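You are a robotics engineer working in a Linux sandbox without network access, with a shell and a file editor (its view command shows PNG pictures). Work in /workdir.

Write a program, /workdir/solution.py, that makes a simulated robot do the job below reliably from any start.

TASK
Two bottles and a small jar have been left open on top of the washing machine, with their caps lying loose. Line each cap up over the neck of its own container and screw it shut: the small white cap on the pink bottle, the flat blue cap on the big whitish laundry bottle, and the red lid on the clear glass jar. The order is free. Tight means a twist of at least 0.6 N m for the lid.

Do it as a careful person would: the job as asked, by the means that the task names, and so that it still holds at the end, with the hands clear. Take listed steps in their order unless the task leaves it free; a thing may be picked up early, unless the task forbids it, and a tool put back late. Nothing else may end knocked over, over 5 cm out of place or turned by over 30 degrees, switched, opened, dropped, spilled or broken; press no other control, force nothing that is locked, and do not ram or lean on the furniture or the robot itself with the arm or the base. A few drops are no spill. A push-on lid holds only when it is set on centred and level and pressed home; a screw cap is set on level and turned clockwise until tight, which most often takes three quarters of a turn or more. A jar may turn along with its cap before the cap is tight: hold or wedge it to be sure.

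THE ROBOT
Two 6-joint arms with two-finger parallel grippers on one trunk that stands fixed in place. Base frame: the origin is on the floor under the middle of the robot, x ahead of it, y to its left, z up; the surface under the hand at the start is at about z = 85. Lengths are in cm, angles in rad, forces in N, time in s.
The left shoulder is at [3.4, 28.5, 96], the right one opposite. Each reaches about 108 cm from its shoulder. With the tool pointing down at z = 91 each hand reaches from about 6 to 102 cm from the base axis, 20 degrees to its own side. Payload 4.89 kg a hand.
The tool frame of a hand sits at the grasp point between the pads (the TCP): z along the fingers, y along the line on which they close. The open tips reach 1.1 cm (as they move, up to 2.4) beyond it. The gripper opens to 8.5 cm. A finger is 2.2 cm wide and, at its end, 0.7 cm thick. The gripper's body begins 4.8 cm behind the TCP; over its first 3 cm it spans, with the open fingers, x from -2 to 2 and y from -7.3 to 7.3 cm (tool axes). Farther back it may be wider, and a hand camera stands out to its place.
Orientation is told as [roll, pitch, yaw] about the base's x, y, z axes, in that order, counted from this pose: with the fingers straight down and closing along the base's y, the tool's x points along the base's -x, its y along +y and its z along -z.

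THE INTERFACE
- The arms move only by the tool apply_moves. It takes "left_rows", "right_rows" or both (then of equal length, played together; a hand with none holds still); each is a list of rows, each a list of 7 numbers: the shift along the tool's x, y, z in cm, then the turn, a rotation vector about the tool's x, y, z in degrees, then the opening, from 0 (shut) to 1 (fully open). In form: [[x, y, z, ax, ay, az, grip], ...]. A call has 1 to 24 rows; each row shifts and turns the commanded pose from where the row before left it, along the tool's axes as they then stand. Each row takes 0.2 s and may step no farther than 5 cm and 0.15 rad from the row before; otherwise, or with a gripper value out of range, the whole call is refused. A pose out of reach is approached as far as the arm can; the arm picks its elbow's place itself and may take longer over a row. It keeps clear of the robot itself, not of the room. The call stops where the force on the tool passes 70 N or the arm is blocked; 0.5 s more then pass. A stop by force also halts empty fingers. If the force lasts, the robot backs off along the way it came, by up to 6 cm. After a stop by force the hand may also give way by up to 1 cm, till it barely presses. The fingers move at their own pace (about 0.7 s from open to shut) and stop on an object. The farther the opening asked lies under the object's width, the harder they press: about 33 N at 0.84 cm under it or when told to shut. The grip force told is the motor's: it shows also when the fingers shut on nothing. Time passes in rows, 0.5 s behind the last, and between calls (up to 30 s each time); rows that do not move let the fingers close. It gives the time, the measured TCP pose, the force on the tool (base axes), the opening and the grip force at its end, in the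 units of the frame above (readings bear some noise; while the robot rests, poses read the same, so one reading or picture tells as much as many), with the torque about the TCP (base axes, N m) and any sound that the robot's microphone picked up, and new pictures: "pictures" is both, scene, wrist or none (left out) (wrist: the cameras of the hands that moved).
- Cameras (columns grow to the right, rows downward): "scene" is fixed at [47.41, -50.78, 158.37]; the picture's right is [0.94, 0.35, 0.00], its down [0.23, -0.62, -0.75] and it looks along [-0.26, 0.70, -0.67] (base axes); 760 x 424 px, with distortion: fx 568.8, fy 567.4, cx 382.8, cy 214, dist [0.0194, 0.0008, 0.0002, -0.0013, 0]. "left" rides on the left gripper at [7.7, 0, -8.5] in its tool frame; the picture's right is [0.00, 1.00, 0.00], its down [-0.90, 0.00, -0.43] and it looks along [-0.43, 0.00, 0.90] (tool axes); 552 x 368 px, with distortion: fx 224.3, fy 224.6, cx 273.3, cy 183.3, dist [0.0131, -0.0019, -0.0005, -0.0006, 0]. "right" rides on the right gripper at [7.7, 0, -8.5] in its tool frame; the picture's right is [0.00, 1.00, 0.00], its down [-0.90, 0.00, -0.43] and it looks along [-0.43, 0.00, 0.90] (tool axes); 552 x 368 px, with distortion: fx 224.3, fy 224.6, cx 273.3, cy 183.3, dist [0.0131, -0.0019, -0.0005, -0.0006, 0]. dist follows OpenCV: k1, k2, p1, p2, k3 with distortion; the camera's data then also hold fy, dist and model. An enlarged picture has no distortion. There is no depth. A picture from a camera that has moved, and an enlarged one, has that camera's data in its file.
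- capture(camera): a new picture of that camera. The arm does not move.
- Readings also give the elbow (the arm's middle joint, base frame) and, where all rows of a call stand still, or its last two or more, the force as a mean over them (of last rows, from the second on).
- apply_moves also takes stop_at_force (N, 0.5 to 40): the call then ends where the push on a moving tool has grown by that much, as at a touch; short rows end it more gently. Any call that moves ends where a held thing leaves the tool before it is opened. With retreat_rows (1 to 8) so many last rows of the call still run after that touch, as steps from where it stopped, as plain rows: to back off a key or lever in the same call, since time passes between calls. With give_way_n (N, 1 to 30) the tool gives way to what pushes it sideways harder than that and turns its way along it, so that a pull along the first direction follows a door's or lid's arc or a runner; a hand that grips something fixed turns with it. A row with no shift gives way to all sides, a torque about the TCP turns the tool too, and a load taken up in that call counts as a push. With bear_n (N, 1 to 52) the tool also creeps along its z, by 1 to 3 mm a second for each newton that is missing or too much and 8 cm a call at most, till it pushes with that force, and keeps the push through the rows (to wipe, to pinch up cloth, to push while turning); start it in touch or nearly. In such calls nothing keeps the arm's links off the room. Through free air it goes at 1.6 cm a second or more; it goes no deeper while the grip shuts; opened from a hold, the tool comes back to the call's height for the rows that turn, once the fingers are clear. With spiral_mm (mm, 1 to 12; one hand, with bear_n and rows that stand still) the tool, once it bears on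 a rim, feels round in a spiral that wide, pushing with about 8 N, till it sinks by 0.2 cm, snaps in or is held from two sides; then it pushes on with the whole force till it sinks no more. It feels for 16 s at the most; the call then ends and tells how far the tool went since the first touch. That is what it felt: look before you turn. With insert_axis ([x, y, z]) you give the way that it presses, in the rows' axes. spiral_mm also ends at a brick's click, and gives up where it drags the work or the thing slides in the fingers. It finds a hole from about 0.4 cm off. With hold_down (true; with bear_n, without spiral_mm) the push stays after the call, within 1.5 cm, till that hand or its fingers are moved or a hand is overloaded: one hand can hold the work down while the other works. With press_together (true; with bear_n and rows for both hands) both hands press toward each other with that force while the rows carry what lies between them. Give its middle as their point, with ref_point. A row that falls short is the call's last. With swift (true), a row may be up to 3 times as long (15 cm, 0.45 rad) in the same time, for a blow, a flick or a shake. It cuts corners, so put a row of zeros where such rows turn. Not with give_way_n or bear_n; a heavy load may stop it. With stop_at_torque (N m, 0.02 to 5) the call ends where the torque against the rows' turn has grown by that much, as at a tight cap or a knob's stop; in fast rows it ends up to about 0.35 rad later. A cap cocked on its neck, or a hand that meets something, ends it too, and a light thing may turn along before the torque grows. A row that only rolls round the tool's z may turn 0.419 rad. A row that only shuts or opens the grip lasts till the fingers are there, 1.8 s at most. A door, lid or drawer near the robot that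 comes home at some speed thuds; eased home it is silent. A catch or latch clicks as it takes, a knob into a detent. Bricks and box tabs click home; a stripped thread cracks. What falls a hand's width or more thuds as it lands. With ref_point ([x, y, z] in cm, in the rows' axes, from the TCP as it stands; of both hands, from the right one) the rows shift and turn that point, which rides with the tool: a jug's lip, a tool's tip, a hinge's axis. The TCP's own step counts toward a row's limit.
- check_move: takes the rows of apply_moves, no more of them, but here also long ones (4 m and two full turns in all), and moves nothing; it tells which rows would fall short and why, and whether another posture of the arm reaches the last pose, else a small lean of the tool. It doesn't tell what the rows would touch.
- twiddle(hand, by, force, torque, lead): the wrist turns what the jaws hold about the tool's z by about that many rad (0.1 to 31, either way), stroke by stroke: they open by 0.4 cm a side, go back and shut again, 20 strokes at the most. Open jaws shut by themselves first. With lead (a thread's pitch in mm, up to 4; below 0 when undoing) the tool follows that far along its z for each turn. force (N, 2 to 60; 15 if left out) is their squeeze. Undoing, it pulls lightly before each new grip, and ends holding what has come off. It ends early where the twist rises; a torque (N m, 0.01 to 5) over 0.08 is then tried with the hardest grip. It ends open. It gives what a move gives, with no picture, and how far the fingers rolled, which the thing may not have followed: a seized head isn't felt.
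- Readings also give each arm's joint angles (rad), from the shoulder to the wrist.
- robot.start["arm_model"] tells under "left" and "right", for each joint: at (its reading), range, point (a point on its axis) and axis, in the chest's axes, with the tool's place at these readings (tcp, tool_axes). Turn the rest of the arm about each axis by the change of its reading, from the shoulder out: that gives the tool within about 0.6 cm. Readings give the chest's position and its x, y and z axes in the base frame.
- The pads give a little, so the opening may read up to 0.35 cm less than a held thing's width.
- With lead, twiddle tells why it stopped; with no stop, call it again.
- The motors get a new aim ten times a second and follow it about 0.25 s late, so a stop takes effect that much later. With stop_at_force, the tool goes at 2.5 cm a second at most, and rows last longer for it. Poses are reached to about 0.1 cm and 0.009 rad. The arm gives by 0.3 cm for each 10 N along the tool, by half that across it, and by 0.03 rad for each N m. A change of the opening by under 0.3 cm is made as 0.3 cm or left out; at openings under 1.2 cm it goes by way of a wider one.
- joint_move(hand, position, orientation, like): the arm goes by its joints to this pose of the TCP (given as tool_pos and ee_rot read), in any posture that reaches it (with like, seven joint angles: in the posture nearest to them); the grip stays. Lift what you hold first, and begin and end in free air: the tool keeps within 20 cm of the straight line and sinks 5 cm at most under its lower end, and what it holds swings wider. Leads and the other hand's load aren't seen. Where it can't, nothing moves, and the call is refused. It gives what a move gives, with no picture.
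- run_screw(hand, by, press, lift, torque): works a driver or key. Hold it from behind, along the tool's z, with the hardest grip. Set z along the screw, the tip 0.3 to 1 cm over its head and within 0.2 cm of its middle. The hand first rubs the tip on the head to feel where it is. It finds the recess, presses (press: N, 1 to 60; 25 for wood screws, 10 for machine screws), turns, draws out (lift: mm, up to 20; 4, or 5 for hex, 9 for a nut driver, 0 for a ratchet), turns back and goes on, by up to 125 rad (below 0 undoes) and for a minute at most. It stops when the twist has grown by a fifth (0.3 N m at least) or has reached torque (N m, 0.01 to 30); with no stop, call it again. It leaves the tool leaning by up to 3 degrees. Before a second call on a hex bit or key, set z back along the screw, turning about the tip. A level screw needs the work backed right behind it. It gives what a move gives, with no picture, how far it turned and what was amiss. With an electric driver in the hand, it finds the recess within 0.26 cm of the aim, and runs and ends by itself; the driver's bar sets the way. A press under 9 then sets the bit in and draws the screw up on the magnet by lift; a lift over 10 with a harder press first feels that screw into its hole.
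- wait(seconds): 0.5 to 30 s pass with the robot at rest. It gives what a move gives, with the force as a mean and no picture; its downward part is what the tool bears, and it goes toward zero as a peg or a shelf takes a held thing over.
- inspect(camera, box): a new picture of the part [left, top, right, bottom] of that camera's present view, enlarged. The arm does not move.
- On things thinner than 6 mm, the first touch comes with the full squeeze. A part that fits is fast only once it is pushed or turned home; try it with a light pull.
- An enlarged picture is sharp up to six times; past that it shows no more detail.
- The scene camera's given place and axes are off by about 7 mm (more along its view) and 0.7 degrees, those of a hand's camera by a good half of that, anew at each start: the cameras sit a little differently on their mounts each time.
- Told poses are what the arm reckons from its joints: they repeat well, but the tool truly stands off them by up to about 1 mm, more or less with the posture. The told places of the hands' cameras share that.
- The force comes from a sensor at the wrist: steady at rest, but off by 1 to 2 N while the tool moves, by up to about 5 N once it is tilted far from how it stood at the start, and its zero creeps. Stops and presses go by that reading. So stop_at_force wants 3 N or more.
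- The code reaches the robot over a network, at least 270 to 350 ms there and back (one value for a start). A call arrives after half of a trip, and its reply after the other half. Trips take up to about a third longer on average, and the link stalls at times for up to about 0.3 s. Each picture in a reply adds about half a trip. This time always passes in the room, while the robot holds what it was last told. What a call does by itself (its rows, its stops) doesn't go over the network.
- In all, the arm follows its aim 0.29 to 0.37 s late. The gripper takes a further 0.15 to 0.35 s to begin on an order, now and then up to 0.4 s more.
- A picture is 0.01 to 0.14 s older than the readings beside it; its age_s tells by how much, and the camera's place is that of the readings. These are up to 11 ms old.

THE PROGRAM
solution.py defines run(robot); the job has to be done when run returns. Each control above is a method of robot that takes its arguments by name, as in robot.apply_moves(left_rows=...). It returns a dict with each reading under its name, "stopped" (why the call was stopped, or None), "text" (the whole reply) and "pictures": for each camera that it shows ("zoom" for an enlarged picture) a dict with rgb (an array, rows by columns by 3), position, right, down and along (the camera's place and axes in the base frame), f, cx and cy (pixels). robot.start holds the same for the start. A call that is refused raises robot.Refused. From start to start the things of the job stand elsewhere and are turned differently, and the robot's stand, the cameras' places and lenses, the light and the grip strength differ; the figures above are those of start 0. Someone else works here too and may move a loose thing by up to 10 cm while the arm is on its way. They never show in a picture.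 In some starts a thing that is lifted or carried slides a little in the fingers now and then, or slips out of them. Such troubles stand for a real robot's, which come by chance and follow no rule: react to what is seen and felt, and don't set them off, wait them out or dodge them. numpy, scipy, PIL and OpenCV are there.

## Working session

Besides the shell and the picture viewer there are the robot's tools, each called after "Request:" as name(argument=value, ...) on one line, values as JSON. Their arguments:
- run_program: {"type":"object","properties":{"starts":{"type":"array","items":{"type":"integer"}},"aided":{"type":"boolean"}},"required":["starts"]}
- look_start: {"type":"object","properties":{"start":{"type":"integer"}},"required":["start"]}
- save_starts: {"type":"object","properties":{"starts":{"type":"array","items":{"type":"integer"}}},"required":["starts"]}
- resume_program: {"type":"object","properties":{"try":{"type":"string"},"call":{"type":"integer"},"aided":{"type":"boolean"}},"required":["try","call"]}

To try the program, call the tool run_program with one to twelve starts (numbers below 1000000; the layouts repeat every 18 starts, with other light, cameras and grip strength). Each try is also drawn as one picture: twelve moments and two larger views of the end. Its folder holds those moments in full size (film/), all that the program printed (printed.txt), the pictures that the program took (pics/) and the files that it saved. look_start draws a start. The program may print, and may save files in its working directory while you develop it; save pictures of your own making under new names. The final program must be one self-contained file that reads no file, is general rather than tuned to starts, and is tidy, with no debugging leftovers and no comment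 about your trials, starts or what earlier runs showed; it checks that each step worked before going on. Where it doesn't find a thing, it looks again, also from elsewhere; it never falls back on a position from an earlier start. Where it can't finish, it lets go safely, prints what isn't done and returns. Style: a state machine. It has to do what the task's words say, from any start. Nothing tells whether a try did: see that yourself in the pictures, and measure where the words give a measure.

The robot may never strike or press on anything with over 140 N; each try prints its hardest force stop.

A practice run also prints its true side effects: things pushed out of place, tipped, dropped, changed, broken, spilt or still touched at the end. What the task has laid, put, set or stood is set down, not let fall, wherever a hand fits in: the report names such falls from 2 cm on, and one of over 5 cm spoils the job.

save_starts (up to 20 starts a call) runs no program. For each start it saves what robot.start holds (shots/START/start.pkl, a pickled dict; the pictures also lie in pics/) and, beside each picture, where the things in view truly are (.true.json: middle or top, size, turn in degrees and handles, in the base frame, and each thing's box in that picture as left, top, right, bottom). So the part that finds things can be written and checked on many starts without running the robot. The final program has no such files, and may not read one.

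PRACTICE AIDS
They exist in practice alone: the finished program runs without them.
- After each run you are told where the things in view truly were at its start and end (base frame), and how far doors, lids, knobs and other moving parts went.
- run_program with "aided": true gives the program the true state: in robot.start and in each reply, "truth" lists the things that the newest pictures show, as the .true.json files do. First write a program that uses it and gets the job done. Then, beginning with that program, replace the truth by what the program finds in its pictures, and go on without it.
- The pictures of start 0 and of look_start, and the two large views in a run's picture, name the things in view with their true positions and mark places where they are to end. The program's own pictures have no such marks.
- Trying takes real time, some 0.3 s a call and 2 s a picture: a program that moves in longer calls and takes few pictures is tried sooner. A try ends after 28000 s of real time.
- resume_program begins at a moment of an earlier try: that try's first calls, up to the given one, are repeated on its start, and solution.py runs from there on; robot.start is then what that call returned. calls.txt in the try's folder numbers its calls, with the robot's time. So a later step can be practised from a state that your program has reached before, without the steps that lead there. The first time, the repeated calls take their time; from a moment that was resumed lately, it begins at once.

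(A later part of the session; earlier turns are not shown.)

```bash
cd /workdir; cat dev/p1_geometry.py dev/p2_planning.py
```

```text
"""Screws three loose caps onto their containers on top of the washing machine.

For each container one hand holds it from the side while the other sets the cap
on from above and turns it until the wrist feels that it is tight.  A thing that
stands too cramped for this is first moved aside, and is put back afterwards.
Everything is found in the hand cameras' pictures, and every move is checked
beforehand against a model of the arms, the room and the things on the top.

Lengths are in cm, forces in N, torques in N m; places are in the base frame.
"""
import functools
import itertools
from dataclasses import dataclass, replace
from enum import Enum, auto

import cv2
import numpy as np
from scipy.optimize import least_squares
from scipy.spatial.distance import cdist
from scipy.spatial.transform import Rotation

# ------------------------------------------------------------------ the things

HANDS = ("left", "right")
OTHER = {"left": "right", "right": "left"}
OPEN = 8.5
UP = np.array([0.0, 0.0, 1.0])
TOP_Z = 85.0


@dataclass(frozen=True)
class Mark:
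    """How a thing shows from above."""
    circles: tuple   # level circles on it as (radius, height), the plainest first
    least: tuple     # bounds of the Lab colour inside the first, counted from white
    most: tuple

    @property
    def height(self):
        return self.circles[0][1]

    @property
    def radii(self):
        return np.array([radius for radius, _ in self.circles])

    def raised(self, rise):
        return replace(self, circles=tuple((radius, height + rise) for radius, height in self.circles))


@dataclass(frozen=True)
class Thing:
    """An upright round thing."""
    name: str
    outline: tuple            # a stack of (radius, height of the upper end)
    mark: Mark
    hold_height: float = 0.0  # where holding pads cross its axis
    hold_ahead: float = 0.0   # how far beyond the holding hand's TCP that is
    hold_dips: tuple = ()     # degrees by which holding fingers may point down

    @property
    def radius(self):
        return self.outline[0][0]

    @property
    def height(self):
        return self.outline[-1][1]


@dataclass(frozen=True)
class Job:
    container: Thing
    cap: Thing
    rim: float           # height of the neck's rim
    least_twist: float   # enough where the fingers slip on the cap


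PINK_BOTTLE = Thing(
    "pink bottle", ((2.7, 10.8), (2.2, 11.9), (1.6, 15.5)),
    Mark(((1.21, 14.8), (1.57, 13.15)), (-100, 0.5, -20), (-10, 40, 10)), 7.8, 0.8, (20, 30, 40))
LAUNDRY_BOTTLE = Thing(
    "laundry bottle", ((4.2, 13.5), (3.7, 14.6), (3.1, 15.9), (2.5, 17.0), (2.2, 20.5)),
    Mark(((1.81, 19.8), (2.17, 18.05)), (-100, -8, -18), (-10, 3, 8)), 11.2, -0.1, (10, 20, 30))
JAR = Thing(
    "jar", ((3.2, 3.9), (2.7, 6.6)),
    Mark(((2.71, 4.65), (2.39, 4.65)), (-55, -9, -12), (15, 6, 12)), 2.1, 0.9, (24, 30, 41, 65, 90))
WHITE_CAP = Thing(
    "white cap", ((1.6, 1.6),),
    Mark(((1.55, 1.55), (1.6, 0.2)), (-45, -4, -14), (60, 6, 16)), 1.35, 1.6, (60, 75))
BLUE_CAP = Thing(
    "blue cap", ((2.2, 1.6),),
    Mark(((2.15, 1.5), (2.22, 0.12)), (-60, -30, -50), (15, -2, -5)), 1.35, 1.45, (60, 75))
RED_LID = Thing(
    "red lid", ((2.7, 1.3),),
    Mark(((2.67, 1.3), (2.73, 0.12)), (-60, 6, 2), (15, 50, 50)), 1.25, 1.4, (60, 75))
DOSING_CUP = Thing("dosing cup", ((3.1, 6.1),), Mark(((2.9, 6.0),), (-100, -30, -50), (-8, -1, -5)))

JOBS = (
    Job(LAUNDRY_BOTTLE, BLUE_CAP, 19.8, 0.5),
    Job(PINK_BOTTLE, WHITE_CAP, 14.8, 0.45),
    Job(JAR, RED_LID, 6.0, 0.65),
)

# -------------------------------------------------------------------- geometry

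FINGERS_DOWN = np.diag([-1.0, 1.0, -1.0])
CAMERA_PLACE = np.array([7.7, 0.0, -8.5])   # of a hand camera, in the tool frame


def turn(axis, degrees):
    return Rotation.from_euler(axis, degrees, degrees=True).as_matrix()


def attitude(azimuth, dip=90.0, camera_up=False):
    """Tool axes for fingers that point toward an azimuth and dip below the level."""
    axes = turn("z", azimuth) @ turn("y", dip - 90.0) @ FINGERS_DOWN
    return axes @ np.diag([-1.0, -1.0, 1.0]) if camera_up else axes


def at_height(xy, height):
    return np.array([xy[0], xy[1], TOP_Z + height])


def unit(vector):
    return vector / np.linalg.norm(vector, axis=-1, keepdims=True)


def dot(a, b):
    return np.sum(a * b, axis=-1)


def ring(count):
    """Level unit vectors all round."""
    angles = np.arange(count) * 2 * np.pi / count
    return np.stack([np.cos(angles), np.sin(angles), np.zeros(count)], axis=-1)


def apart(a, b):
    return np.linalg.norm(a - b, axis=-1)


def tip_reach(width):
    """How far the finger tips reach beyond the TCP at this opening."""
    return np.sqrt(33.05 - (width / 2 - 0.55) ** 2) - 3.3


def hand_spheres(width):
    """The gripper with its camera as rows of x, y, z, radius in the tool frame."""
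    half, tip = width / 2, tip_reach(width)
    knuckle = np.array([half + 0.85, tip - 4.4])
    heel = np.array([min(half + 2.7, 6.7), tip - 5.0])
    hinge = np.array([6.1 + 0.06 * width, -7.0 - 0.2 * width])
    rows = []
    for side in (-1, 1):
        for x in (-0.6, 0.6):
            rows.append((x, side * (half + 0.4), tip - 0.5, 0.55))
            rows += [(x, side * (half + 0.7), tip - back, 0.75) for back in (1.4, 2.4, 3.4)]
            outer = [knuckle, *np.linspace(heel, hinge, 4)]
            rows += [(x, side * y, z, 0.85) for y, z in outer]
            inner = np.linspace(knuckle, (1.3, -7.9), 5)
            rows += [(2.1 * x, side * y, z, 0.75) for y, z in inner]
        rows += [(0, side * 1.0, -6.3, 1.7), (0, side * 2.5, -8.3, 2.0)]
        for y in (side * 0.8,):
            rows += [(-4.5, y, z, 1.15) for z in (-9.3, -11.2)]
            rows += [(x, y, z, 1.05) for x, z in ((7.3, -9.6), (8.4, -9.1), (7.9, -10.8), (9.0, -10.3))]
    rows += [(5.5, 0, -11.4, 1.1), (0, 0, -12.3, 3.9), (0, 0, -14.8, 3.9)]
    return np.array(rows)


class Arm:
    """Closed-form kinematics of one arm; the right one is the left one mirrored."""

    JOINTS = (0, 1, 3, 4, 5, 6)
    BULGES = np.array([(0, 0, -12.3, 3.9), (8.1, 0, -9.9, 2.6), (-4.2, 0, -10.2, 2.6),
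                       (0, -6.3, -8.0, 2.9), (0, 6.3, -8.0, 2.9), (0, -4.5, 0, 1.5), (0, 4.5, 0, 1.5)])
    UPPER_ARM_OFFSET = 13.8

    def __init__(self, hand, start):
        model = start["arm_model"][hand]
        point, axis = np.array(model["point"]), np.array(model["axis"])
        self.mirror = np.array([1.0, 1.0 if hand == "left" else -1.0, 1.0])
        self.base = (point[0] + start["chest position"]) * self.mirror
        self.upper = np.linalg.norm(np.cross(point[3] - point[1], axis[1]))
        self.fore = np.linalg.norm(np.cross(point[4] - point[3], axis[1]))
        self.offset = abs(dot(point[5] - point[0], axis[1]))
        self.wrist = abs(dot(point[6] - point[5], axis[5]))
        self.tool = abs(dot(np.array(model["tcp"]) - point[5], axis[6]))
        limits = np.array(model["range"])[list(self.JOINTS)]
        self.low, self.high = limits[:, 0] + 0.08, limits[:, 1] - 0.08
        self.low[[2, 4]], self.high[[2, 4]] = (0.35, 0.3), (2.71, np.pi - 0.3)   # neither straight nor folded

    def allows(self, joints):
        """Whether the joints are in range, the wrist is well out from the shoulder and the gripper off the arm."""
        across, elbow_at, fore_end, _, centre, *_ = self._chain(joints)
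        position, axes = self.forward(joints)
        bulges = (position[..., None, :] + self.BULGES[:, :3] @ np.swapaxes(axes, -1, -2)) * self.mirror
        allowed = np.all((joints >= self.low) & (joints <= self.high), axis=-1)
        allowed &= dot(centre - self.base, np.cross(across, UP)) >= 6.0
        inward = self.UPPER_ARM_OFFSET * across
        for end, other_end, least in ((fore_end, elbow_at, 6.0), (elbow_at - inward, self.base - inward, 10.0)):
            offsets, way = bulges - end[..., None, :], unit(other_end - end)[..., None, :]
            gaps = apart(offsets, np.maximum(dot(offsets, way), 0)[..., None] * way) - self.BULGES[:, 3]
            allowed &= np.all(gaps >= least, axis=-1)
        return allowed

    def inverse(self, position, axes):
        """Joint angles for tool poses; those out of reach break the joints' limits."""
        x_axis, z_axis = axes[..., 0] * self.mirror, axes[..., 2] * self.mirror
        centre = position * self.mirror - self.tool * z_axis - self.base
        x_axis, z_axis, centre = np.broadcast_arrays(x_axis, z_axis, centre)
        span = np.maximum(np.hypot(centre[..., 0], centre[..., 1]), self.offset)
        pan = -np.arctan2(centre[..., 1], centre[..., 0]) - np.arcsin(self.offset / span)
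        out, across = self._plane(pan)
        link = unit(np.cross(z_axis, across) + 1e-12)
        pitch = np.arctan2(-link[..., 2], dot(link, out))
        reach = dot(centre - self.wrist * link, out)
        rise = (centre - self.wrist * link)[..., 2]
        cosine = (reach ** 2 + rise ** 2 - self.upper ** 2 - self.fore ** 2) / (2 * self.upper * self.fore)
        elbow = np.arccos(np.clip(cosine, -1, 1))
        lift = np.arctan2(reach, rise) - np.arctan2(self.fore * np.sin(elbow), self.upper + self.fore * np.cos(elbow))
        bend = (lift + elbow - pitch - self.low[3]) % (2 * np.pi) + self.low[3]
        swing = np.arccos(np.clip(-dot(z_axis, across), -1, 1))
        roll = np.arctan2(dot(z_axis, np.cross(link, x_axis)), -dot(link, x_axis))
        return np.stack([pan, lift, elbow, bend, swing, roll], axis=-1)

    @staticmethod
    def _plane(pan):
        cos, sin, zero = np.cos(pan), np.sin(pan), np.zeros_like(pan)
        return np.stack([cos, -sin, zero], axis=-1), np.stack([sin, cos, zero], axis=-1)

    def _chain(self, joints):
        out, across = self._plane(joints[..., 0])
        lift, elbow, bend, swing, roll = (joints[..., i, None] for i in range(1, 6))
        elbow_at = self.base + self.upper * (out * np.sin(lift) + UP * np.cos(lift))
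        fore_end = elbow_at + self.fore * (out * np.sin(lift + elbow) + UP * np.cos(lift + elbow))
        link = out * np.cos(lift + elbow - bend) - UP * np.sin(lift + elbow - bend)
        z_axis = -across * np.cos(swing) - np.cross(link, across) * np.sin(swing)
        x_axis = -link * np.cos(roll) + np.cross(z_axis, link) * np.sin(roll)
        centre = fore_end - self.offset * across + self.wrist * link
        return across, elbow_at, fore_end, link, centre, x_axis, z_axis

    def forward(self, joints):
        """The TCP's place and the tool's axes."""
        *_, centre, x_axis, z_axis = self._chain(joints)
        x_axis, z_axis = x_axis * self.mirror, z_axis * self.mirror
        axes = np.stack([x_axis, np.cross(z_axis, x_axis), z_axis], axis=-1)
        return centre * self.mirror + self.tool * z_axis, axes

    def spheres(self, joints, width, load=()):
        """Centres and radii of spheres that cover the arm, the hand and its load."""
        across, elbow_at, fore_end, link, centre, _, z_axis = self._chain(joints)
        inward = self.UPPER_ARM_OFFSET * across
        tubes = (
            (0.75 * self.base + 0.25 * elbow_at - inward, elbow_at - inward, 7.0, 6),
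            (elbow_at - 14.7 * across, elbow_at - 1.0 * across, 7.2, 3),
            (elbow_at - 0.7 * across, fore_end - 0.7 * across + 0.5 * unit(fore_end - elbow_at), 6.5, 10),
            (fore_end + 1.3 * across, fore_end - self.offset * across, 4.4, 5),
            (centre - (self.wrist + 2.0) * link, centre + 1.0 * link, 4.4, 5),
            (centre - 2.0 * z_axis, centre + 7.0 * z_axis, 4.3, 4),
        )
        centres = [np.linspace(a, b, n, axis=-2) * self.mirror for a, b, _, n in tubes]
        radii = [np.full(n, radius) for *_, radius, n in tubes]
        position, axes = self.forward(joints)
        hand = np.vstack([hand_spheres(width), *load])
        centres.append(position[..., None, :] + hand[:, :3] @ np.swapaxes(axes, -1, -2))
        return np.concatenate(centres, axis=-2), np.concatenate(radii + [hand[:, 3]])


@dataclass
class Room:
    """The fixed surroundings, measured from the washer top's front right corner."""
    corner: np.ndarray
    doubt: float = 0.0   # how far off the corner may be

    SIZE = (54.5, 59.5)
    SHELF_FRONT, SHELF_UNDERSIDE = 33.8, 42.0
    BACK_WALL, LEFT_WALL = 55.5, 74.0   # up to the plug and to the towels
    DOOR = (-51.0, 40.0)                # the open door stands behind and to the left of this
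    MAST, MAST_RADIUS = (-11.0, 0.0), 4.5

    def on_top(self, xy, border):
        inside = np.asarray(xy) - self.corner
        return np.all((inside >= border) & (inside <= np.array(self.SIZE) - border), axis=-1)

    def distance(self, points):
        """To the shelf, the walls, the door and the robot's mast."""
        x, y = points[..., 0] - self.corner[0], points[..., 1] - self.corner[1]
        shelf = box_distance(self.SHELF_FRONT - x - self.doubt, TOP_Z + self.SHELF_UNDERSIDE - points[..., 2])
        door = box_distance(x - self.DOOR[0], self.DOOR[1] - y)
        walls = np.minimum(np.minimum(self.BACK_WALL - x, self.LEFT_WALL - y), door) - self.doubt
        return np.minimum(np.minimum(shelf, walls), apart(points[..., :2], self.MAST) - self.MAST_RADIUS)


def box_distance(a, b):
    """Signed distance to the quadrant where both a and b are below zero."""
    return np.hypot(np.maximum(a, 0), np.maximum(b, 0)) + np.minimum(np.maximum(a, b), 0)


def thing_distance(points, thing, xy):
    radial = np.hypot(points[..., 0] - xy[0], points[..., 1] - xy[1])
    height = points[..., 2] - TOP_Z
    return np.min([box_distance(radial - radius, height - top) for radius, top in thing.outline], axis=0)


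def is_link(radii):
    """Which of a body's spheres cover the arm rather than the hand."""
    return radii > 4.0


def top_gaps(body):
    """How far each sphere may still sink toward the top; those of a hand stand out from it a little."""
    centres, radii = body
    return centres[..., 2] - radii - TOP_Z + np.where(is_link(radii), -0.7, 0.5)


def gaps_to(body, other):
    """The gap from each sphere of a body, in any number of poses, to another body."""
    (centres, radii), (other_centres, other_radii) = body, other
    gaps = cdist(centres.reshape(-1, 3), other_centres) - other_radii
    return gaps.min(axis=1).reshape(centres.shape[:-1]) - radii


def arm_gaps(body, other):
    """The same between two arms, whose links the robot keeps farther apart than their hands."""
    return gaps_to(*((centres, np.maximum(radii, 5.7 * is_link(radii))) for centres, radii in (body, other)))


def joined(*bodies):
    return np.vstack([centres for centres, _ in bodies]), np.hstack([radii for _, radii in bodies])


# -------------------------------------------------------------------- planning

WORK_MARGIN = 1.0        # least gap to other things at slow, checked poses
TRAVEL_MARGIN = 2.5
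HAND_MARGIN = 0.25       # least gap between the two grippers at work
STAND_OFF = 8.0          # a holding hand closes in from this far back
CARRY_HEIGHT = 0.4       # open containers are moved just clear of the top
< truncated lines 338-500 >
...istances):
        """Spots at these distances that a thing can be moved to in a straight line."""
        spots = self.places[thing] + np.vstack([distance * ring(18)[:, :2] for distance in distances])
        return spots[self.room.on_top(spots, thing.radius + 3.0) & self.free_way(thing, spots)]

    def shift(self, thing, spots, wanted=lambda planner: True):
        """A plan to move a thing to the first of these spots that it can get to and where it is wanted."""
        usable = [(holds, gaps) for holds, gaps in (self.holds(thing, hand) for hand in HANDS) if holds]
        tried = 0
        for spot in spots if usable else ():
            rated = [(min(gap, 3.0) + hold.dip / 200, hold) for holds, gaps in usable
                     for hold, gap in zip(holds, np.minimum(gaps, self.carry_clearance(holds, spot)))
                     if gap >= WORK_MARGIN]
            if rated and wanted(self.supposing(thing, spot)):
                return Plan(max(rated, key=lambda item: item[0])[1], self.places[thing], spot)
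            tried += bool(rated)
            if tried > 40:
                break
        return None

    def shift_aside(self, thing, wanted):
        """A plan to move a thing to a roomy spot near the robot."""
        spots = self.spots_near(thing, (4.0, 7.0, 10.0, 14.0, 18.0, 23.0))
        marks = self.elbow_room(thing, spots) - 0.2 * apart(spots, self.places[thing]) - 0.3 * np.abs(spots[:, 0] - 46)
        return self.shift(thing, spots[np.argsort(-marks)], wanted)

    def put_back(self, thing, home):
        """A plan to move a thing to where it stood, or next to that."""
        spots = home + np.vstack([(0, 0), *(distance * ring(8)[:, :2] for distance in (1.0, 2.0))])
        return self.shift(thing, spots[self.free_way(thing, spots)])

    def make_room(self, job):
        """A plan that clears the way for a job: moves its cap, its container or a neighbour."""
        def cap_is_free(planner):
            return any(planner.pick_yaws(job.cap, hand, self.parked[OTHER[hand]], 2.0) for hand in HANDS)

        if job.cap in self.places and not cap_is_free(self):
            cramped, plan = job.cap, self.shift_aside(job.cap, cap_is_free)
        else:
            cramped, plan = job.container, self.shift_aside(job.container, lambda planner: planner.capping(job, ()))
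        xy = self.places[cramped]
        for other in sorted(self.places, key=lambda other: apart(self.places[other], xy)):
            distance = apart(self.places[other], xy)
            if not plan and other.hold_dips and 0 < distance < 22:
                plan = self.shift_aside(other, lambda planner: apart(planner.places[other], xy) > distance + 5)
        return plan

    # ---- turning caps

    def yaws_above(self, hand, xy):
        """The yaws that a hand above xy can take, in clockwise order."""
        arm = self.arms[hand]
        middle = -np.degrees(arm.inverse(at_height(xy, 15.0), attitude(0.0))[5]) * arm.mirror[1]
        return 7.5 * np.round(middle / 7.5) + np.arange(165.0, -166.0, -7.5)

    def pick_yaws(self, cap, hand, other=None, margin=WORK_MARGIN, liked=None):
        """Yaws at which a hand can take a cap from the top, the roomiest near the liked one first."""
        xy = self.places[cap]
        yaws = self.yaws_above(hand, xy)
        positions = np.array([[at_height(xy, grip_height(cap, cap.height) + rise)] for rise in (0.0, HOVER)])
        axes = np.array([attitude(yaw) for yaw in yaws])
        gaps = self.pose_clearance(hand, positions, axes, 2 * cap.radius + PICK_PLAY, [cap], other).min(axis=0)
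        order = np.argsort(np.abs(yaws - (np.median(yaws) if liked is None else liked)) / 150 - np.minimum(gaps, 3.0))
        return [yaws[i] for i in order if gaps[i] >= margin]

    def resting_pose(self, cap, hand, other, near):
        """The nearest roomy spot where a hand can set a cap down, and its yaw there."""
        spots = np.array([near + distance * way[:2] for distance in range(0, 40, 4) for way in ring(12)])
        for spot in spots[self.room.on_top(spots, 6.0) & (self.elbow_room(cap, spots) >= 4.0)]:
            for yaw in self.supposing(cap, spot).pick_yaws(cap, hand, other, TRAVEL_MARGIN):
                return spot, yaw
        return None

    def meeting_point(self):
        """The lowest point at which the hands can face each other."""
        for z, y, x in itertools.product(range(114, 132, 4), (0, -8, -16), (44, 38)):
            point = np.array([x, y, z], float)
            if all(self.pose_clearance(hand, point - np.outer((1.7, 7.0), axes[:, 2]), axes, OPEN).min() >= TRAVEL_MARGIN
                   for hand, axes in FACING.items()):
                return point
        return None

    def peek_pose(self, plan, other, margin, liked=0.0):
        """A pose beside a neck, or well above it, from which the turning hand sees it past the cap that it holds."""
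        job, yaws = plan.job, np.arange(plan.stroke[1], plan.stroke[0] + 1.0, 7.5)
        axes, radius = np.array([attitude(yaw) for yaw in yaws]), job.cap.radius
        above = at_height(self.places[job.container], grip_height(job.cap, job.rim + CAP_SEATED) + HOVER)
        offsets = np.linspace(-(radius + 1.3) * axes[..., 0], (3.6 * radius - 0.7) * UP, 4)
        gaps = self.pose_clearance(plan.turner, above + np.array([offsets / 2, offsets]), axes, 2 * radius,
                                   [job.container], other, [cap_spheres(job.cap, grip_height(job.cap, 0.0))]).min(axis=0)
        middle = np.median(self.yaws_above(plan.turner, plan.spot))
        liked = middle + (liked - middle + 180) % 360 - 180
        marks = np.minimum(gaps, 2.5) - np.abs(yaws - liked) / 150 - 0.08 * offsets[..., 2]
        rise, yaw = np.unravel_index(np.where(gaps >= margin, marks, -np.inf).argmax(), gaps.shape)
        return (above + offsets[rise, yaw], axes[yaw]) if gaps[rise, yaw] >= margin else None

    def best_stroke(self, job, hold, yaws, gaps):
        """The best stroke beside a hold: its margin, a mark for its length, and its yaws."""
        between = np.interp(yaws - hold.azimuth, YAWS, hand_gaps(job, hold.dip, hold.camera_up), period=360)
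        for margin in (2.5, 1.7, WORK_MARGIN):
            first, last = longest_run((gaps >= margin) & (between >= HAND_MARGIN * margin / WORK_MARGIN))
            if yaws[first] - yaws[last] >= LEAST_STROKE:
                return margin, min(yaws[first] - yaws[last], 150.0) / 150.0, (yaws[first], yaws[last])
        return None

    def capping(self, job, distances=(3.0, 5.5, 8.0, 11.0, 14.0, 18.0)):
        """The best plan to shut a container; the holding hand moves it only where that gains room."""
        thing, rated = job.container, []
        spots = [self.places[thing], *(self.spots_near(thing, distances) if distances else ())]
        for hand in HANDS:
            if job.cap in self.places and not self.pick_yaws(job.cap, OTHER[hand]):
                continue
            holds, gaps = self.holds(thing, hand)
            beside = [hand_gaps(job, hold.dip, hold.camera_up).max() >= HAND_MARGIN for hold in holds]
            holds, gaps = list(itertools.compress(holds, beside)), gaps[beside]
            for spot in spots if holds else ():
                yaws = self.yaws_above(OTHER[hand], spot)
                turning = self.pose_clearance(OTHER[hand], *turning_poses(job, spot, yaws),
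                                              2 * job.cap.radius + FINGER_PLAY, [thing]).min(axis=0)
                if np.sum(turning >= WORK_MARGIN) * 7.5 <= LEAST_STROKE:
                    continue
                moved = apart(spot, spots[0])
                for hold, gap in zip(holds, np.minimum(gaps, self.carry_clearance(holds, spot))):
                    stroke = gap >= WORK_MARGIN and self.best_stroke(job, hold, yaws, turning)
                    if stroke:
                        mark = min(gap, stroke[0]) + 0.6 * stroke[1] - 0.03 * moved - 0.6 * (moved > 0)
                        rated.append((mark, Plan(hold, spots[0], spot, job, stroke[2])))
        rated.sort(key=lambda item: -item[0])
        best = rated[:30] + rated[30::len(rated) // 40 + 1]
        return next((plan for _, plan in best if self.arms_fit(plan)), None)

    def arms_fit(self, plan):
        """Whether the turning arm passes the holding arm, at the container and at the loose cap."""
        hold, job = plan.hold, plan.job
        holder = self.body(hold.hand, hold.position(plan.spot), hold.axes, 2 * job.container.radius)
        poses = turning_poses(job, plan.spot, np.linspace(*plan.stroke, 7))
        centres, radii = self.body(plan.turner, *poses, 2 * job.cap.radius + FINGER_PLAY)
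        links = is_link(radii)
        gap = min(arm_gaps((centres[..., links, :], radii[links]), holder).min(),
                  arm_gaps((centres, radii), (holder[0][links], holder[1][links])).min())
        moved = self.supposing(job.container, plan.spot)
        return (gap >= WORK_MARGIN and moved.peek_pose(plan, holder, WORK_MARGIN)
                and (job.cap not in self.places or moved.pick_yaws(job.cap, plan.turner, holder)))

    # ---- looking

    def viewpoints(self, hand, joints, thing, mark, other, keep_off):
        """Tool poses from which a hand's camera sees a thing past the other arm, the best first."""
        arm, target = self.arms[hand], at_height(self.places[thing], mark.height)
        choices = np.array(list(itertools.product(range(-180, 180, 30), (90, 70, 50), (18, 25, 33, 42))), float)
        axes = np.array([attitude(azimuth, dip) for azimuth, dip, _ in choices])
        eyes = target - choices[:, 2:] * (axes @ (-0.26, 0.0, 0.97))
        positions = eyes - axes @ CAMERA_PLACE
        lines = np.linspace(eyes[:, None], target + mark.radii[0] * ring(4), 30, axis=1)[:, 4:]
        lines = lines.reshape(len(eyes), -1, 3)
        free = ((self.pose_clearance(hand, positions, axes, OPEN, other=keep_off) >= TRAVEL_MARGIN + 0.5)
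                & (self.gaps((lines, np.zeros(lines.shape[1])), [thing], other).min(axis=-1) >= 0.2))
        costs = choices[:, 2] - 0.3 * choices[:, 1] + 4.0 * apart(arm.inverse(positions, axes), joints)
        return [(positions[i], axes[i]) for i in np.argsort(costs) if free[i]]

    # ---- travel

    def route(self, hand, start, goal, width, load, other):
        """Joint angles to pass through from start to goal, or None."""
        ends = np.array([start, goal])
        for margin, taper, tries in ((TRAVEL_MARGIN, 0.15, 200), (1.3, 0.04, 5000)):
            router = Router(self, self.arms[hand], ends, (width, load), other, margin, taper)
            route = router.search(tries)
            if route:
                return router.shortened(route)
        return None


class Router:
    """Grows a tree of free moves from each end of a route until the two meet."""

    LEVERS = np.array([55.0, 55.0, 40.0, 25.0, 22.0, 9.0])   # cm for each joint's radian
    chance = np.random.default_rng(0)

    def __init__(self, planner, arm, ends, hand, other, margin, taper):
        self.planner, self.arm, self.ends, self.hand, self.other = planner, arm, ends, hand, other
        self.margin, self.taper = margin, taper
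        self.end_centres, self.end_gaps = self.centres_and_gaps(ends)

    def centres_and_gaps(self, joints):
        body = self.arm.spheres(joints, *self.hand)
        return body[0], np.minimum(self.planner.gaps(body, other=self.other), top_gaps(body) + 0.5)

    def free(self, joints):
        """Whether poses keep the margin, which tapers off toward an end that lies in close quarters."""
        centres, gaps = self.centres_and_gaps(joints)
        tapered = np.min(self.end_gaps - 0.25 + self.taper * apart(centres[:, None], self.end_centres), axis=1)
        reached = self.arm.allows(joints) | (cdist(joints, self.ends).min(axis=1) < 0.2)
        return reached & np.all(gaps >= np.minimum(tapered, self.margin), axis=-1)

    def length(self, start, end):
        return apart(start * self.LEVERS, end * self.LEVERS)

    def advance(self, start, end):
        """How far the straight way is free, and whether that is all of it."""
        way = np.linspace(start, end, int(self.length(start, end) / 1.2) + 2)
        for first in range(1, len(way), 16):
            free = self.free(way[first:first + 16])
            if not free.all():
                return way[(first + free.argmin()) * 3 // 4 - 1 if first + free.argmin() > 1 else 0], False
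        return end, True

    def grow(self, tree, target):
        """Extends the nearest branch of a tree, a list of routes from its root, toward a target."""
        branch = tree[np.argmin(self.length(np.array([branch[-1] for branch in tree]), target))]
        tip, arrived = self.advance(branch[-1], target)
        if not arrived and self.length(tip, branch[-1]) < 1.0:
            return None, False
        tree.append([*branch, tip])
        return tree[-1], arrived

    def stray(self, joints, toward):
        """A pose at random near another: mostly higher, farther back and turned toward a third."""
        position, axes = self.arm.forward(joints)
        size, share = self.chance.choice([3.0, 7.0, 14.0]), self.chance.choice([0.0, self.chance.random()])
        position = position + size * (self.chance.normal(0, 0.6, 3) + 0.7 * UP - 0.4 * axes[:, 2] - (0.2, 0, 0))
        spin = share * Rotation.from_matrix(axes.T @ self.arm.forward(toward)[1]).as_rotvec()
        return self.arm.inverse(position, axes @ Rotation.from_rotvec(spin + self.chance.normal(0, size / 80, 3)).as_matrix())

    def search(self, tries):
        if self.end_gaps[1].min() < -0.2:
            return None
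        if self.advance(*self.ends)[1]:
            return list(self.ends)
        trees = [[[end]] for end in self.ends]
        for attempt in range(tries):
            side = attempt % 2
            tree, other_tree = trees[side], trees[1 - side]
            target = self.stray(tree[self.chance.integers(len(tree))][-1], self.ends[1 - side])
            branch, _ = self.grow(tree, target)
            other_branch, met = self.grow(other_tree, branch[-1]) if branch else (None, False)
            if met:
                return (branch + other_branch[-2::-1])[::1 - 2 * side]
        return None

    def shortened(self, route):
        """The route with its corners left out or drawn in wherever that is free."""
        for pull in (0.6, 0.4, 0.25):
            corner = 1
            while corner < len(route) - 1:
                before, after = route[corner - 1], route[corner + 1]
                if self.advance(before, after)[1]:
                    del route[corner]
                    continue
                for toward in (before + after) / 2, before, after:
                    drawn = route[corner] + pull * (toward - route[corner])
                    if self.advance(before, drawn)[1] and self.advance(drawn, after)[1]:
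                        route[corner] = drawn
                        break
                corner += 1
        return route
```

```bash
cd /workdir; sed -n 1,178p dev/p2_planning.py
```

```text
# -------------------------------------------------------------------- planning

WORK_MARGIN = 1.0        # least gap to other things at slow, checked poses
TRAVEL_MARGIN = 2.5
HAND_MARGIN = 0.25       # least gap between the two grippers at work
STAND_OFF = 8.0          # a holding hand closes in from this far back
CARRY_HEIGHT = 0.4       # open containers are moved just clear of the top
HOVER = 3.0              # a hand waits this far above the place where it works on a cap
TIP_GAP = 0.25           # finger tips stay this far above a cap's lower edge
CAP_SEATED = 0.65        # a cap's top over the rim when it is set on
CAP_TIGHT = 0.38         # and when it is screwed down
FINGER_PLAY = 1.2        # the opening beyond a cap's width between strokes
PICK_PLAY = 2.0          # and when it is picked up
YAWS = np.arange(-180, 180, 7.5)
LEAST_STROKE = 45.0

# The hands' axes as they face each other, with their jaws crosswise, to hand a cap over.
FACING = {"left": attitude(-97.0, 40.0) @ turn("z", -100.0)}
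FACING["right"] = FACING["left"] @ turn("x", 180.0) @ turn("z", 90.0)


@dataclass(frozen=True)
class Hold:
    """A way to hold a thing that stands on the top."""
    thing: Thing
    hand: str
    azimuth: float
    dip: float
    camera_up: bool

    def axes(self):
        return attitude(self.azimuth, self.dip, self.camera_up)

    @property
    def opening(self):
        return min(OPEN, 2 * self.thing.radius + 2.6)

    def position(self, xy, back=0.0):
        return at_height(xy, self.thing.hold_height) - (self.thing.hold_ahead + back) * self.axes[:, 2]


@dataclass
class Plan:
    """How a thing is held and where it is to stand; with a job, its cap is screwed on there."""
    hold: Hold
    source: np.ndarray
    spot: np.ndarray
    job: Job = None
    stroke: tuple = ()   # the turning hand's yaw at the start and the end of a stroke

    @property
    def turner(self):
        return OTHER[self.hold.hand]

    @property
    def carries(self):
        return apart(self.source, self.spot) > 0


def grip_height(cap, top):
    """Height of the TCP that takes a cap whose top is at this height."""
    return top - cap.height + TIP_GAP + tip_reach(2 * cap.radius)


def cap_spheres(cap, depth):
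    """A held cap whose near face lies this far beyond the TCP, as rows of x, y, z, radius in the tool frame."""
    centres = (cap.radius - 0.8) * ring(8) + (depth + cap.height / 2) * UP
    return np.column_stack([centres, np.full(len(centres), 0.9)])


def turning_poses(job, xy, yaws):
    """The turning hand's lowest and highest place above a container, and its axes at each yaw."""
    height = grip_height(job.cap, job.rim + CAP_SEATED)
    positions = np.array([[at_height(xy, height - 0.3)], [at_height(xy, height + HOVER)]])
    return positions, np.array([attitude(yaw) for yaw in yaws])


@functools.lru_cache(maxsize=None)
def hand_gaps(job, dip, camera_up):
    """The gap between the two grippers for each yaw in YAWS, counted from the hold's azimuth."""
    hold = Hold(job.container, "", 0.0, dip, camera_up)
    holder, turner = hand_spheres(2 * job.container.radius), hand_spheres(2 * job.cap.radius + FINGER_PLAY)
    positions, axes = turning_poses(job, (0, 0), YAWS)
    return gaps_to((positions[0] + turner[:, :3] @ np.swapaxes(axes, -1, -2), turner[:, 3]),
                   (hold.position((0, 0)) + holder[:, :3] @ hold.axes.T, holder[:, 3])).min(axis=-1)


def longest_run(flags):
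    """First and last index of the longest run of true values."""
    turns = np.flatnonzero(np.diff(np.concatenate([[0], flags, [0]]))).reshape(-1, 2)
    return max(turns - (0, 1), key=np.ptp, default=(0, 0))


@dataclass
class Planner:
    """Answers where the arms can go among the things on the top."""
    arms: dict
    room: Room
    places: dict
    parked: dict                      # each arm's body while it waits
    barred: frozenset = frozenset()   # holds that did not work, and things that were lost from sight

    def supposing(self, thing, xy):
        return replace(self, places={**self.places, thing: xy})

    def gaps(self, body, skip=(), other=None):
        """The gap from each sphere to the room, the things and the other arm; negative inside the top."""
        centres, radii = body
        gaps = np.where(top_gaps(body) > 0, self.room.distance(centres), -10.0)
        low = centres[..., 2] < TOP_Z + 32.0
        points, low_gaps = centres[low], gaps[low]
        for thing, xy in self.places.items():
            if thing not in skip:
                low_gaps = np.minimum(low_gaps, thing_distance(points, thing, xy))
        gaps[low] = low_gaps
        return np.minimum(gaps - radii, arm_gaps(body, other)) if other else gaps - radii

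    def pose_clearance(self, hand, position, axes, width, skip=(), other=None, load=()):
        """The clearance of tool poses; negative where the arm cannot take them."""
        arm = self.arms[hand]
        joints = arm.inverse(position, axes)
        reached = arm.allows(joints)
        gaps = np.full(reached.shape, -10.0)
        if reached.any():
            gaps[reached] = self.gaps(arm.spheres(joints[reached], width, load), skip, other).min(axis=-1)
        return gaps

    def body(self, hand, position, axes, width):
        arm = self.arms[hand]
        return arm.spheres(arm.inverse(position, axes), width)

    # ---- holding and moving things

    def hold_clearance(self, holds, stations):
        """Least gap of each hold (all of one hand on one thing) over stations of (xy, distance back)."""
        if not holds:
            return np.zeros(0)
        first = holds[0]
        axes = np.array([hold.axes for hold in holds])[:, None]
        crossings = np.array([at_height(xy, first.thing.hold_height) for xy, _ in stations])
        backs = np.array([[first.thing.hold_ahead + back] for _, back in stations])
        return self.pose_clearance(first.hand, crossings - backs * axes[..., 2], axes, first.opening,
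                                   [first.thing], self.parked[OTHER[first.hand]]).min(axis=1)

    def holds(self, thing, hand):
        """The holds that can close in on a thing where it stands, and their clearances."""
        holds = [Hold(thing, hand, azimuth, dip, camera_up)
                 for azimuth in YAWS for dip in thing.hold_dips for camera_up in (False, True)[:1 + (dip < 90)]]
        gaps = self.hold_clearance(holds, [(self.places[thing], part * STAND_OFF) for part in (0.0, 0.5, 1.0)])
        usable = [gap >= WORK_MARGIN and self.barred.isdisjoint((hold, thing)) for hold, gap in zip(holds, gaps)]
        return list(itertools.compress(holds, usable)), gaps[usable]

    def carry_clearance(self, holds, spot):
        """Least gap of each hold on the straight way to a spot and as it leaves there."""
        start = self.places[holds[0].thing]
        way = np.linspace(start, spot, int(apart(start, spot) / 3.5) + 2)[1:]
        return self.hold_clearance(holds, [(xy, 0.0) for xy in way] + [(spot, STAND_OFF / 2), (spot, STAND_OFF)])

    def elbow_room(self, thing, spots):
        """The gap from a thing at each spot to the nearest other thing."""
        gaps = [apart(spots, xy) - thing.radius - other.radius for other, xy in self.places.items() if other != thing]
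        return np.min([*gaps, np.full(spots.shape[:-1], 14.0)], axis=0)

    def free_way(self, thing, spots):
        """Whether a thing passes the others on its straight way to each spot."""
        gaps = self.elbow_room(thing, np.linspace(self.places[thing], spots, 16))
        return np.all(gaps >= np.minimum(WORK_MARGIN, gaps[0]), axis=0)

    def spots_near(self, thing, distances):
        """Spots at these distances that a thing can be moved to in a straight line."""
        spots = self.places[thing] + np.vstack([distance * ring(18)[:, :2] for distance in distances])
        return spots[self.room.on_top(spots, thing.radius + 3.0) & self.free_way(thing, spots)]

    def shift(self, thing, spots, wanted=lambda planner: True):
        """A plan to move a thing to the first of these spots that it can get to and where it is wanted."""
```

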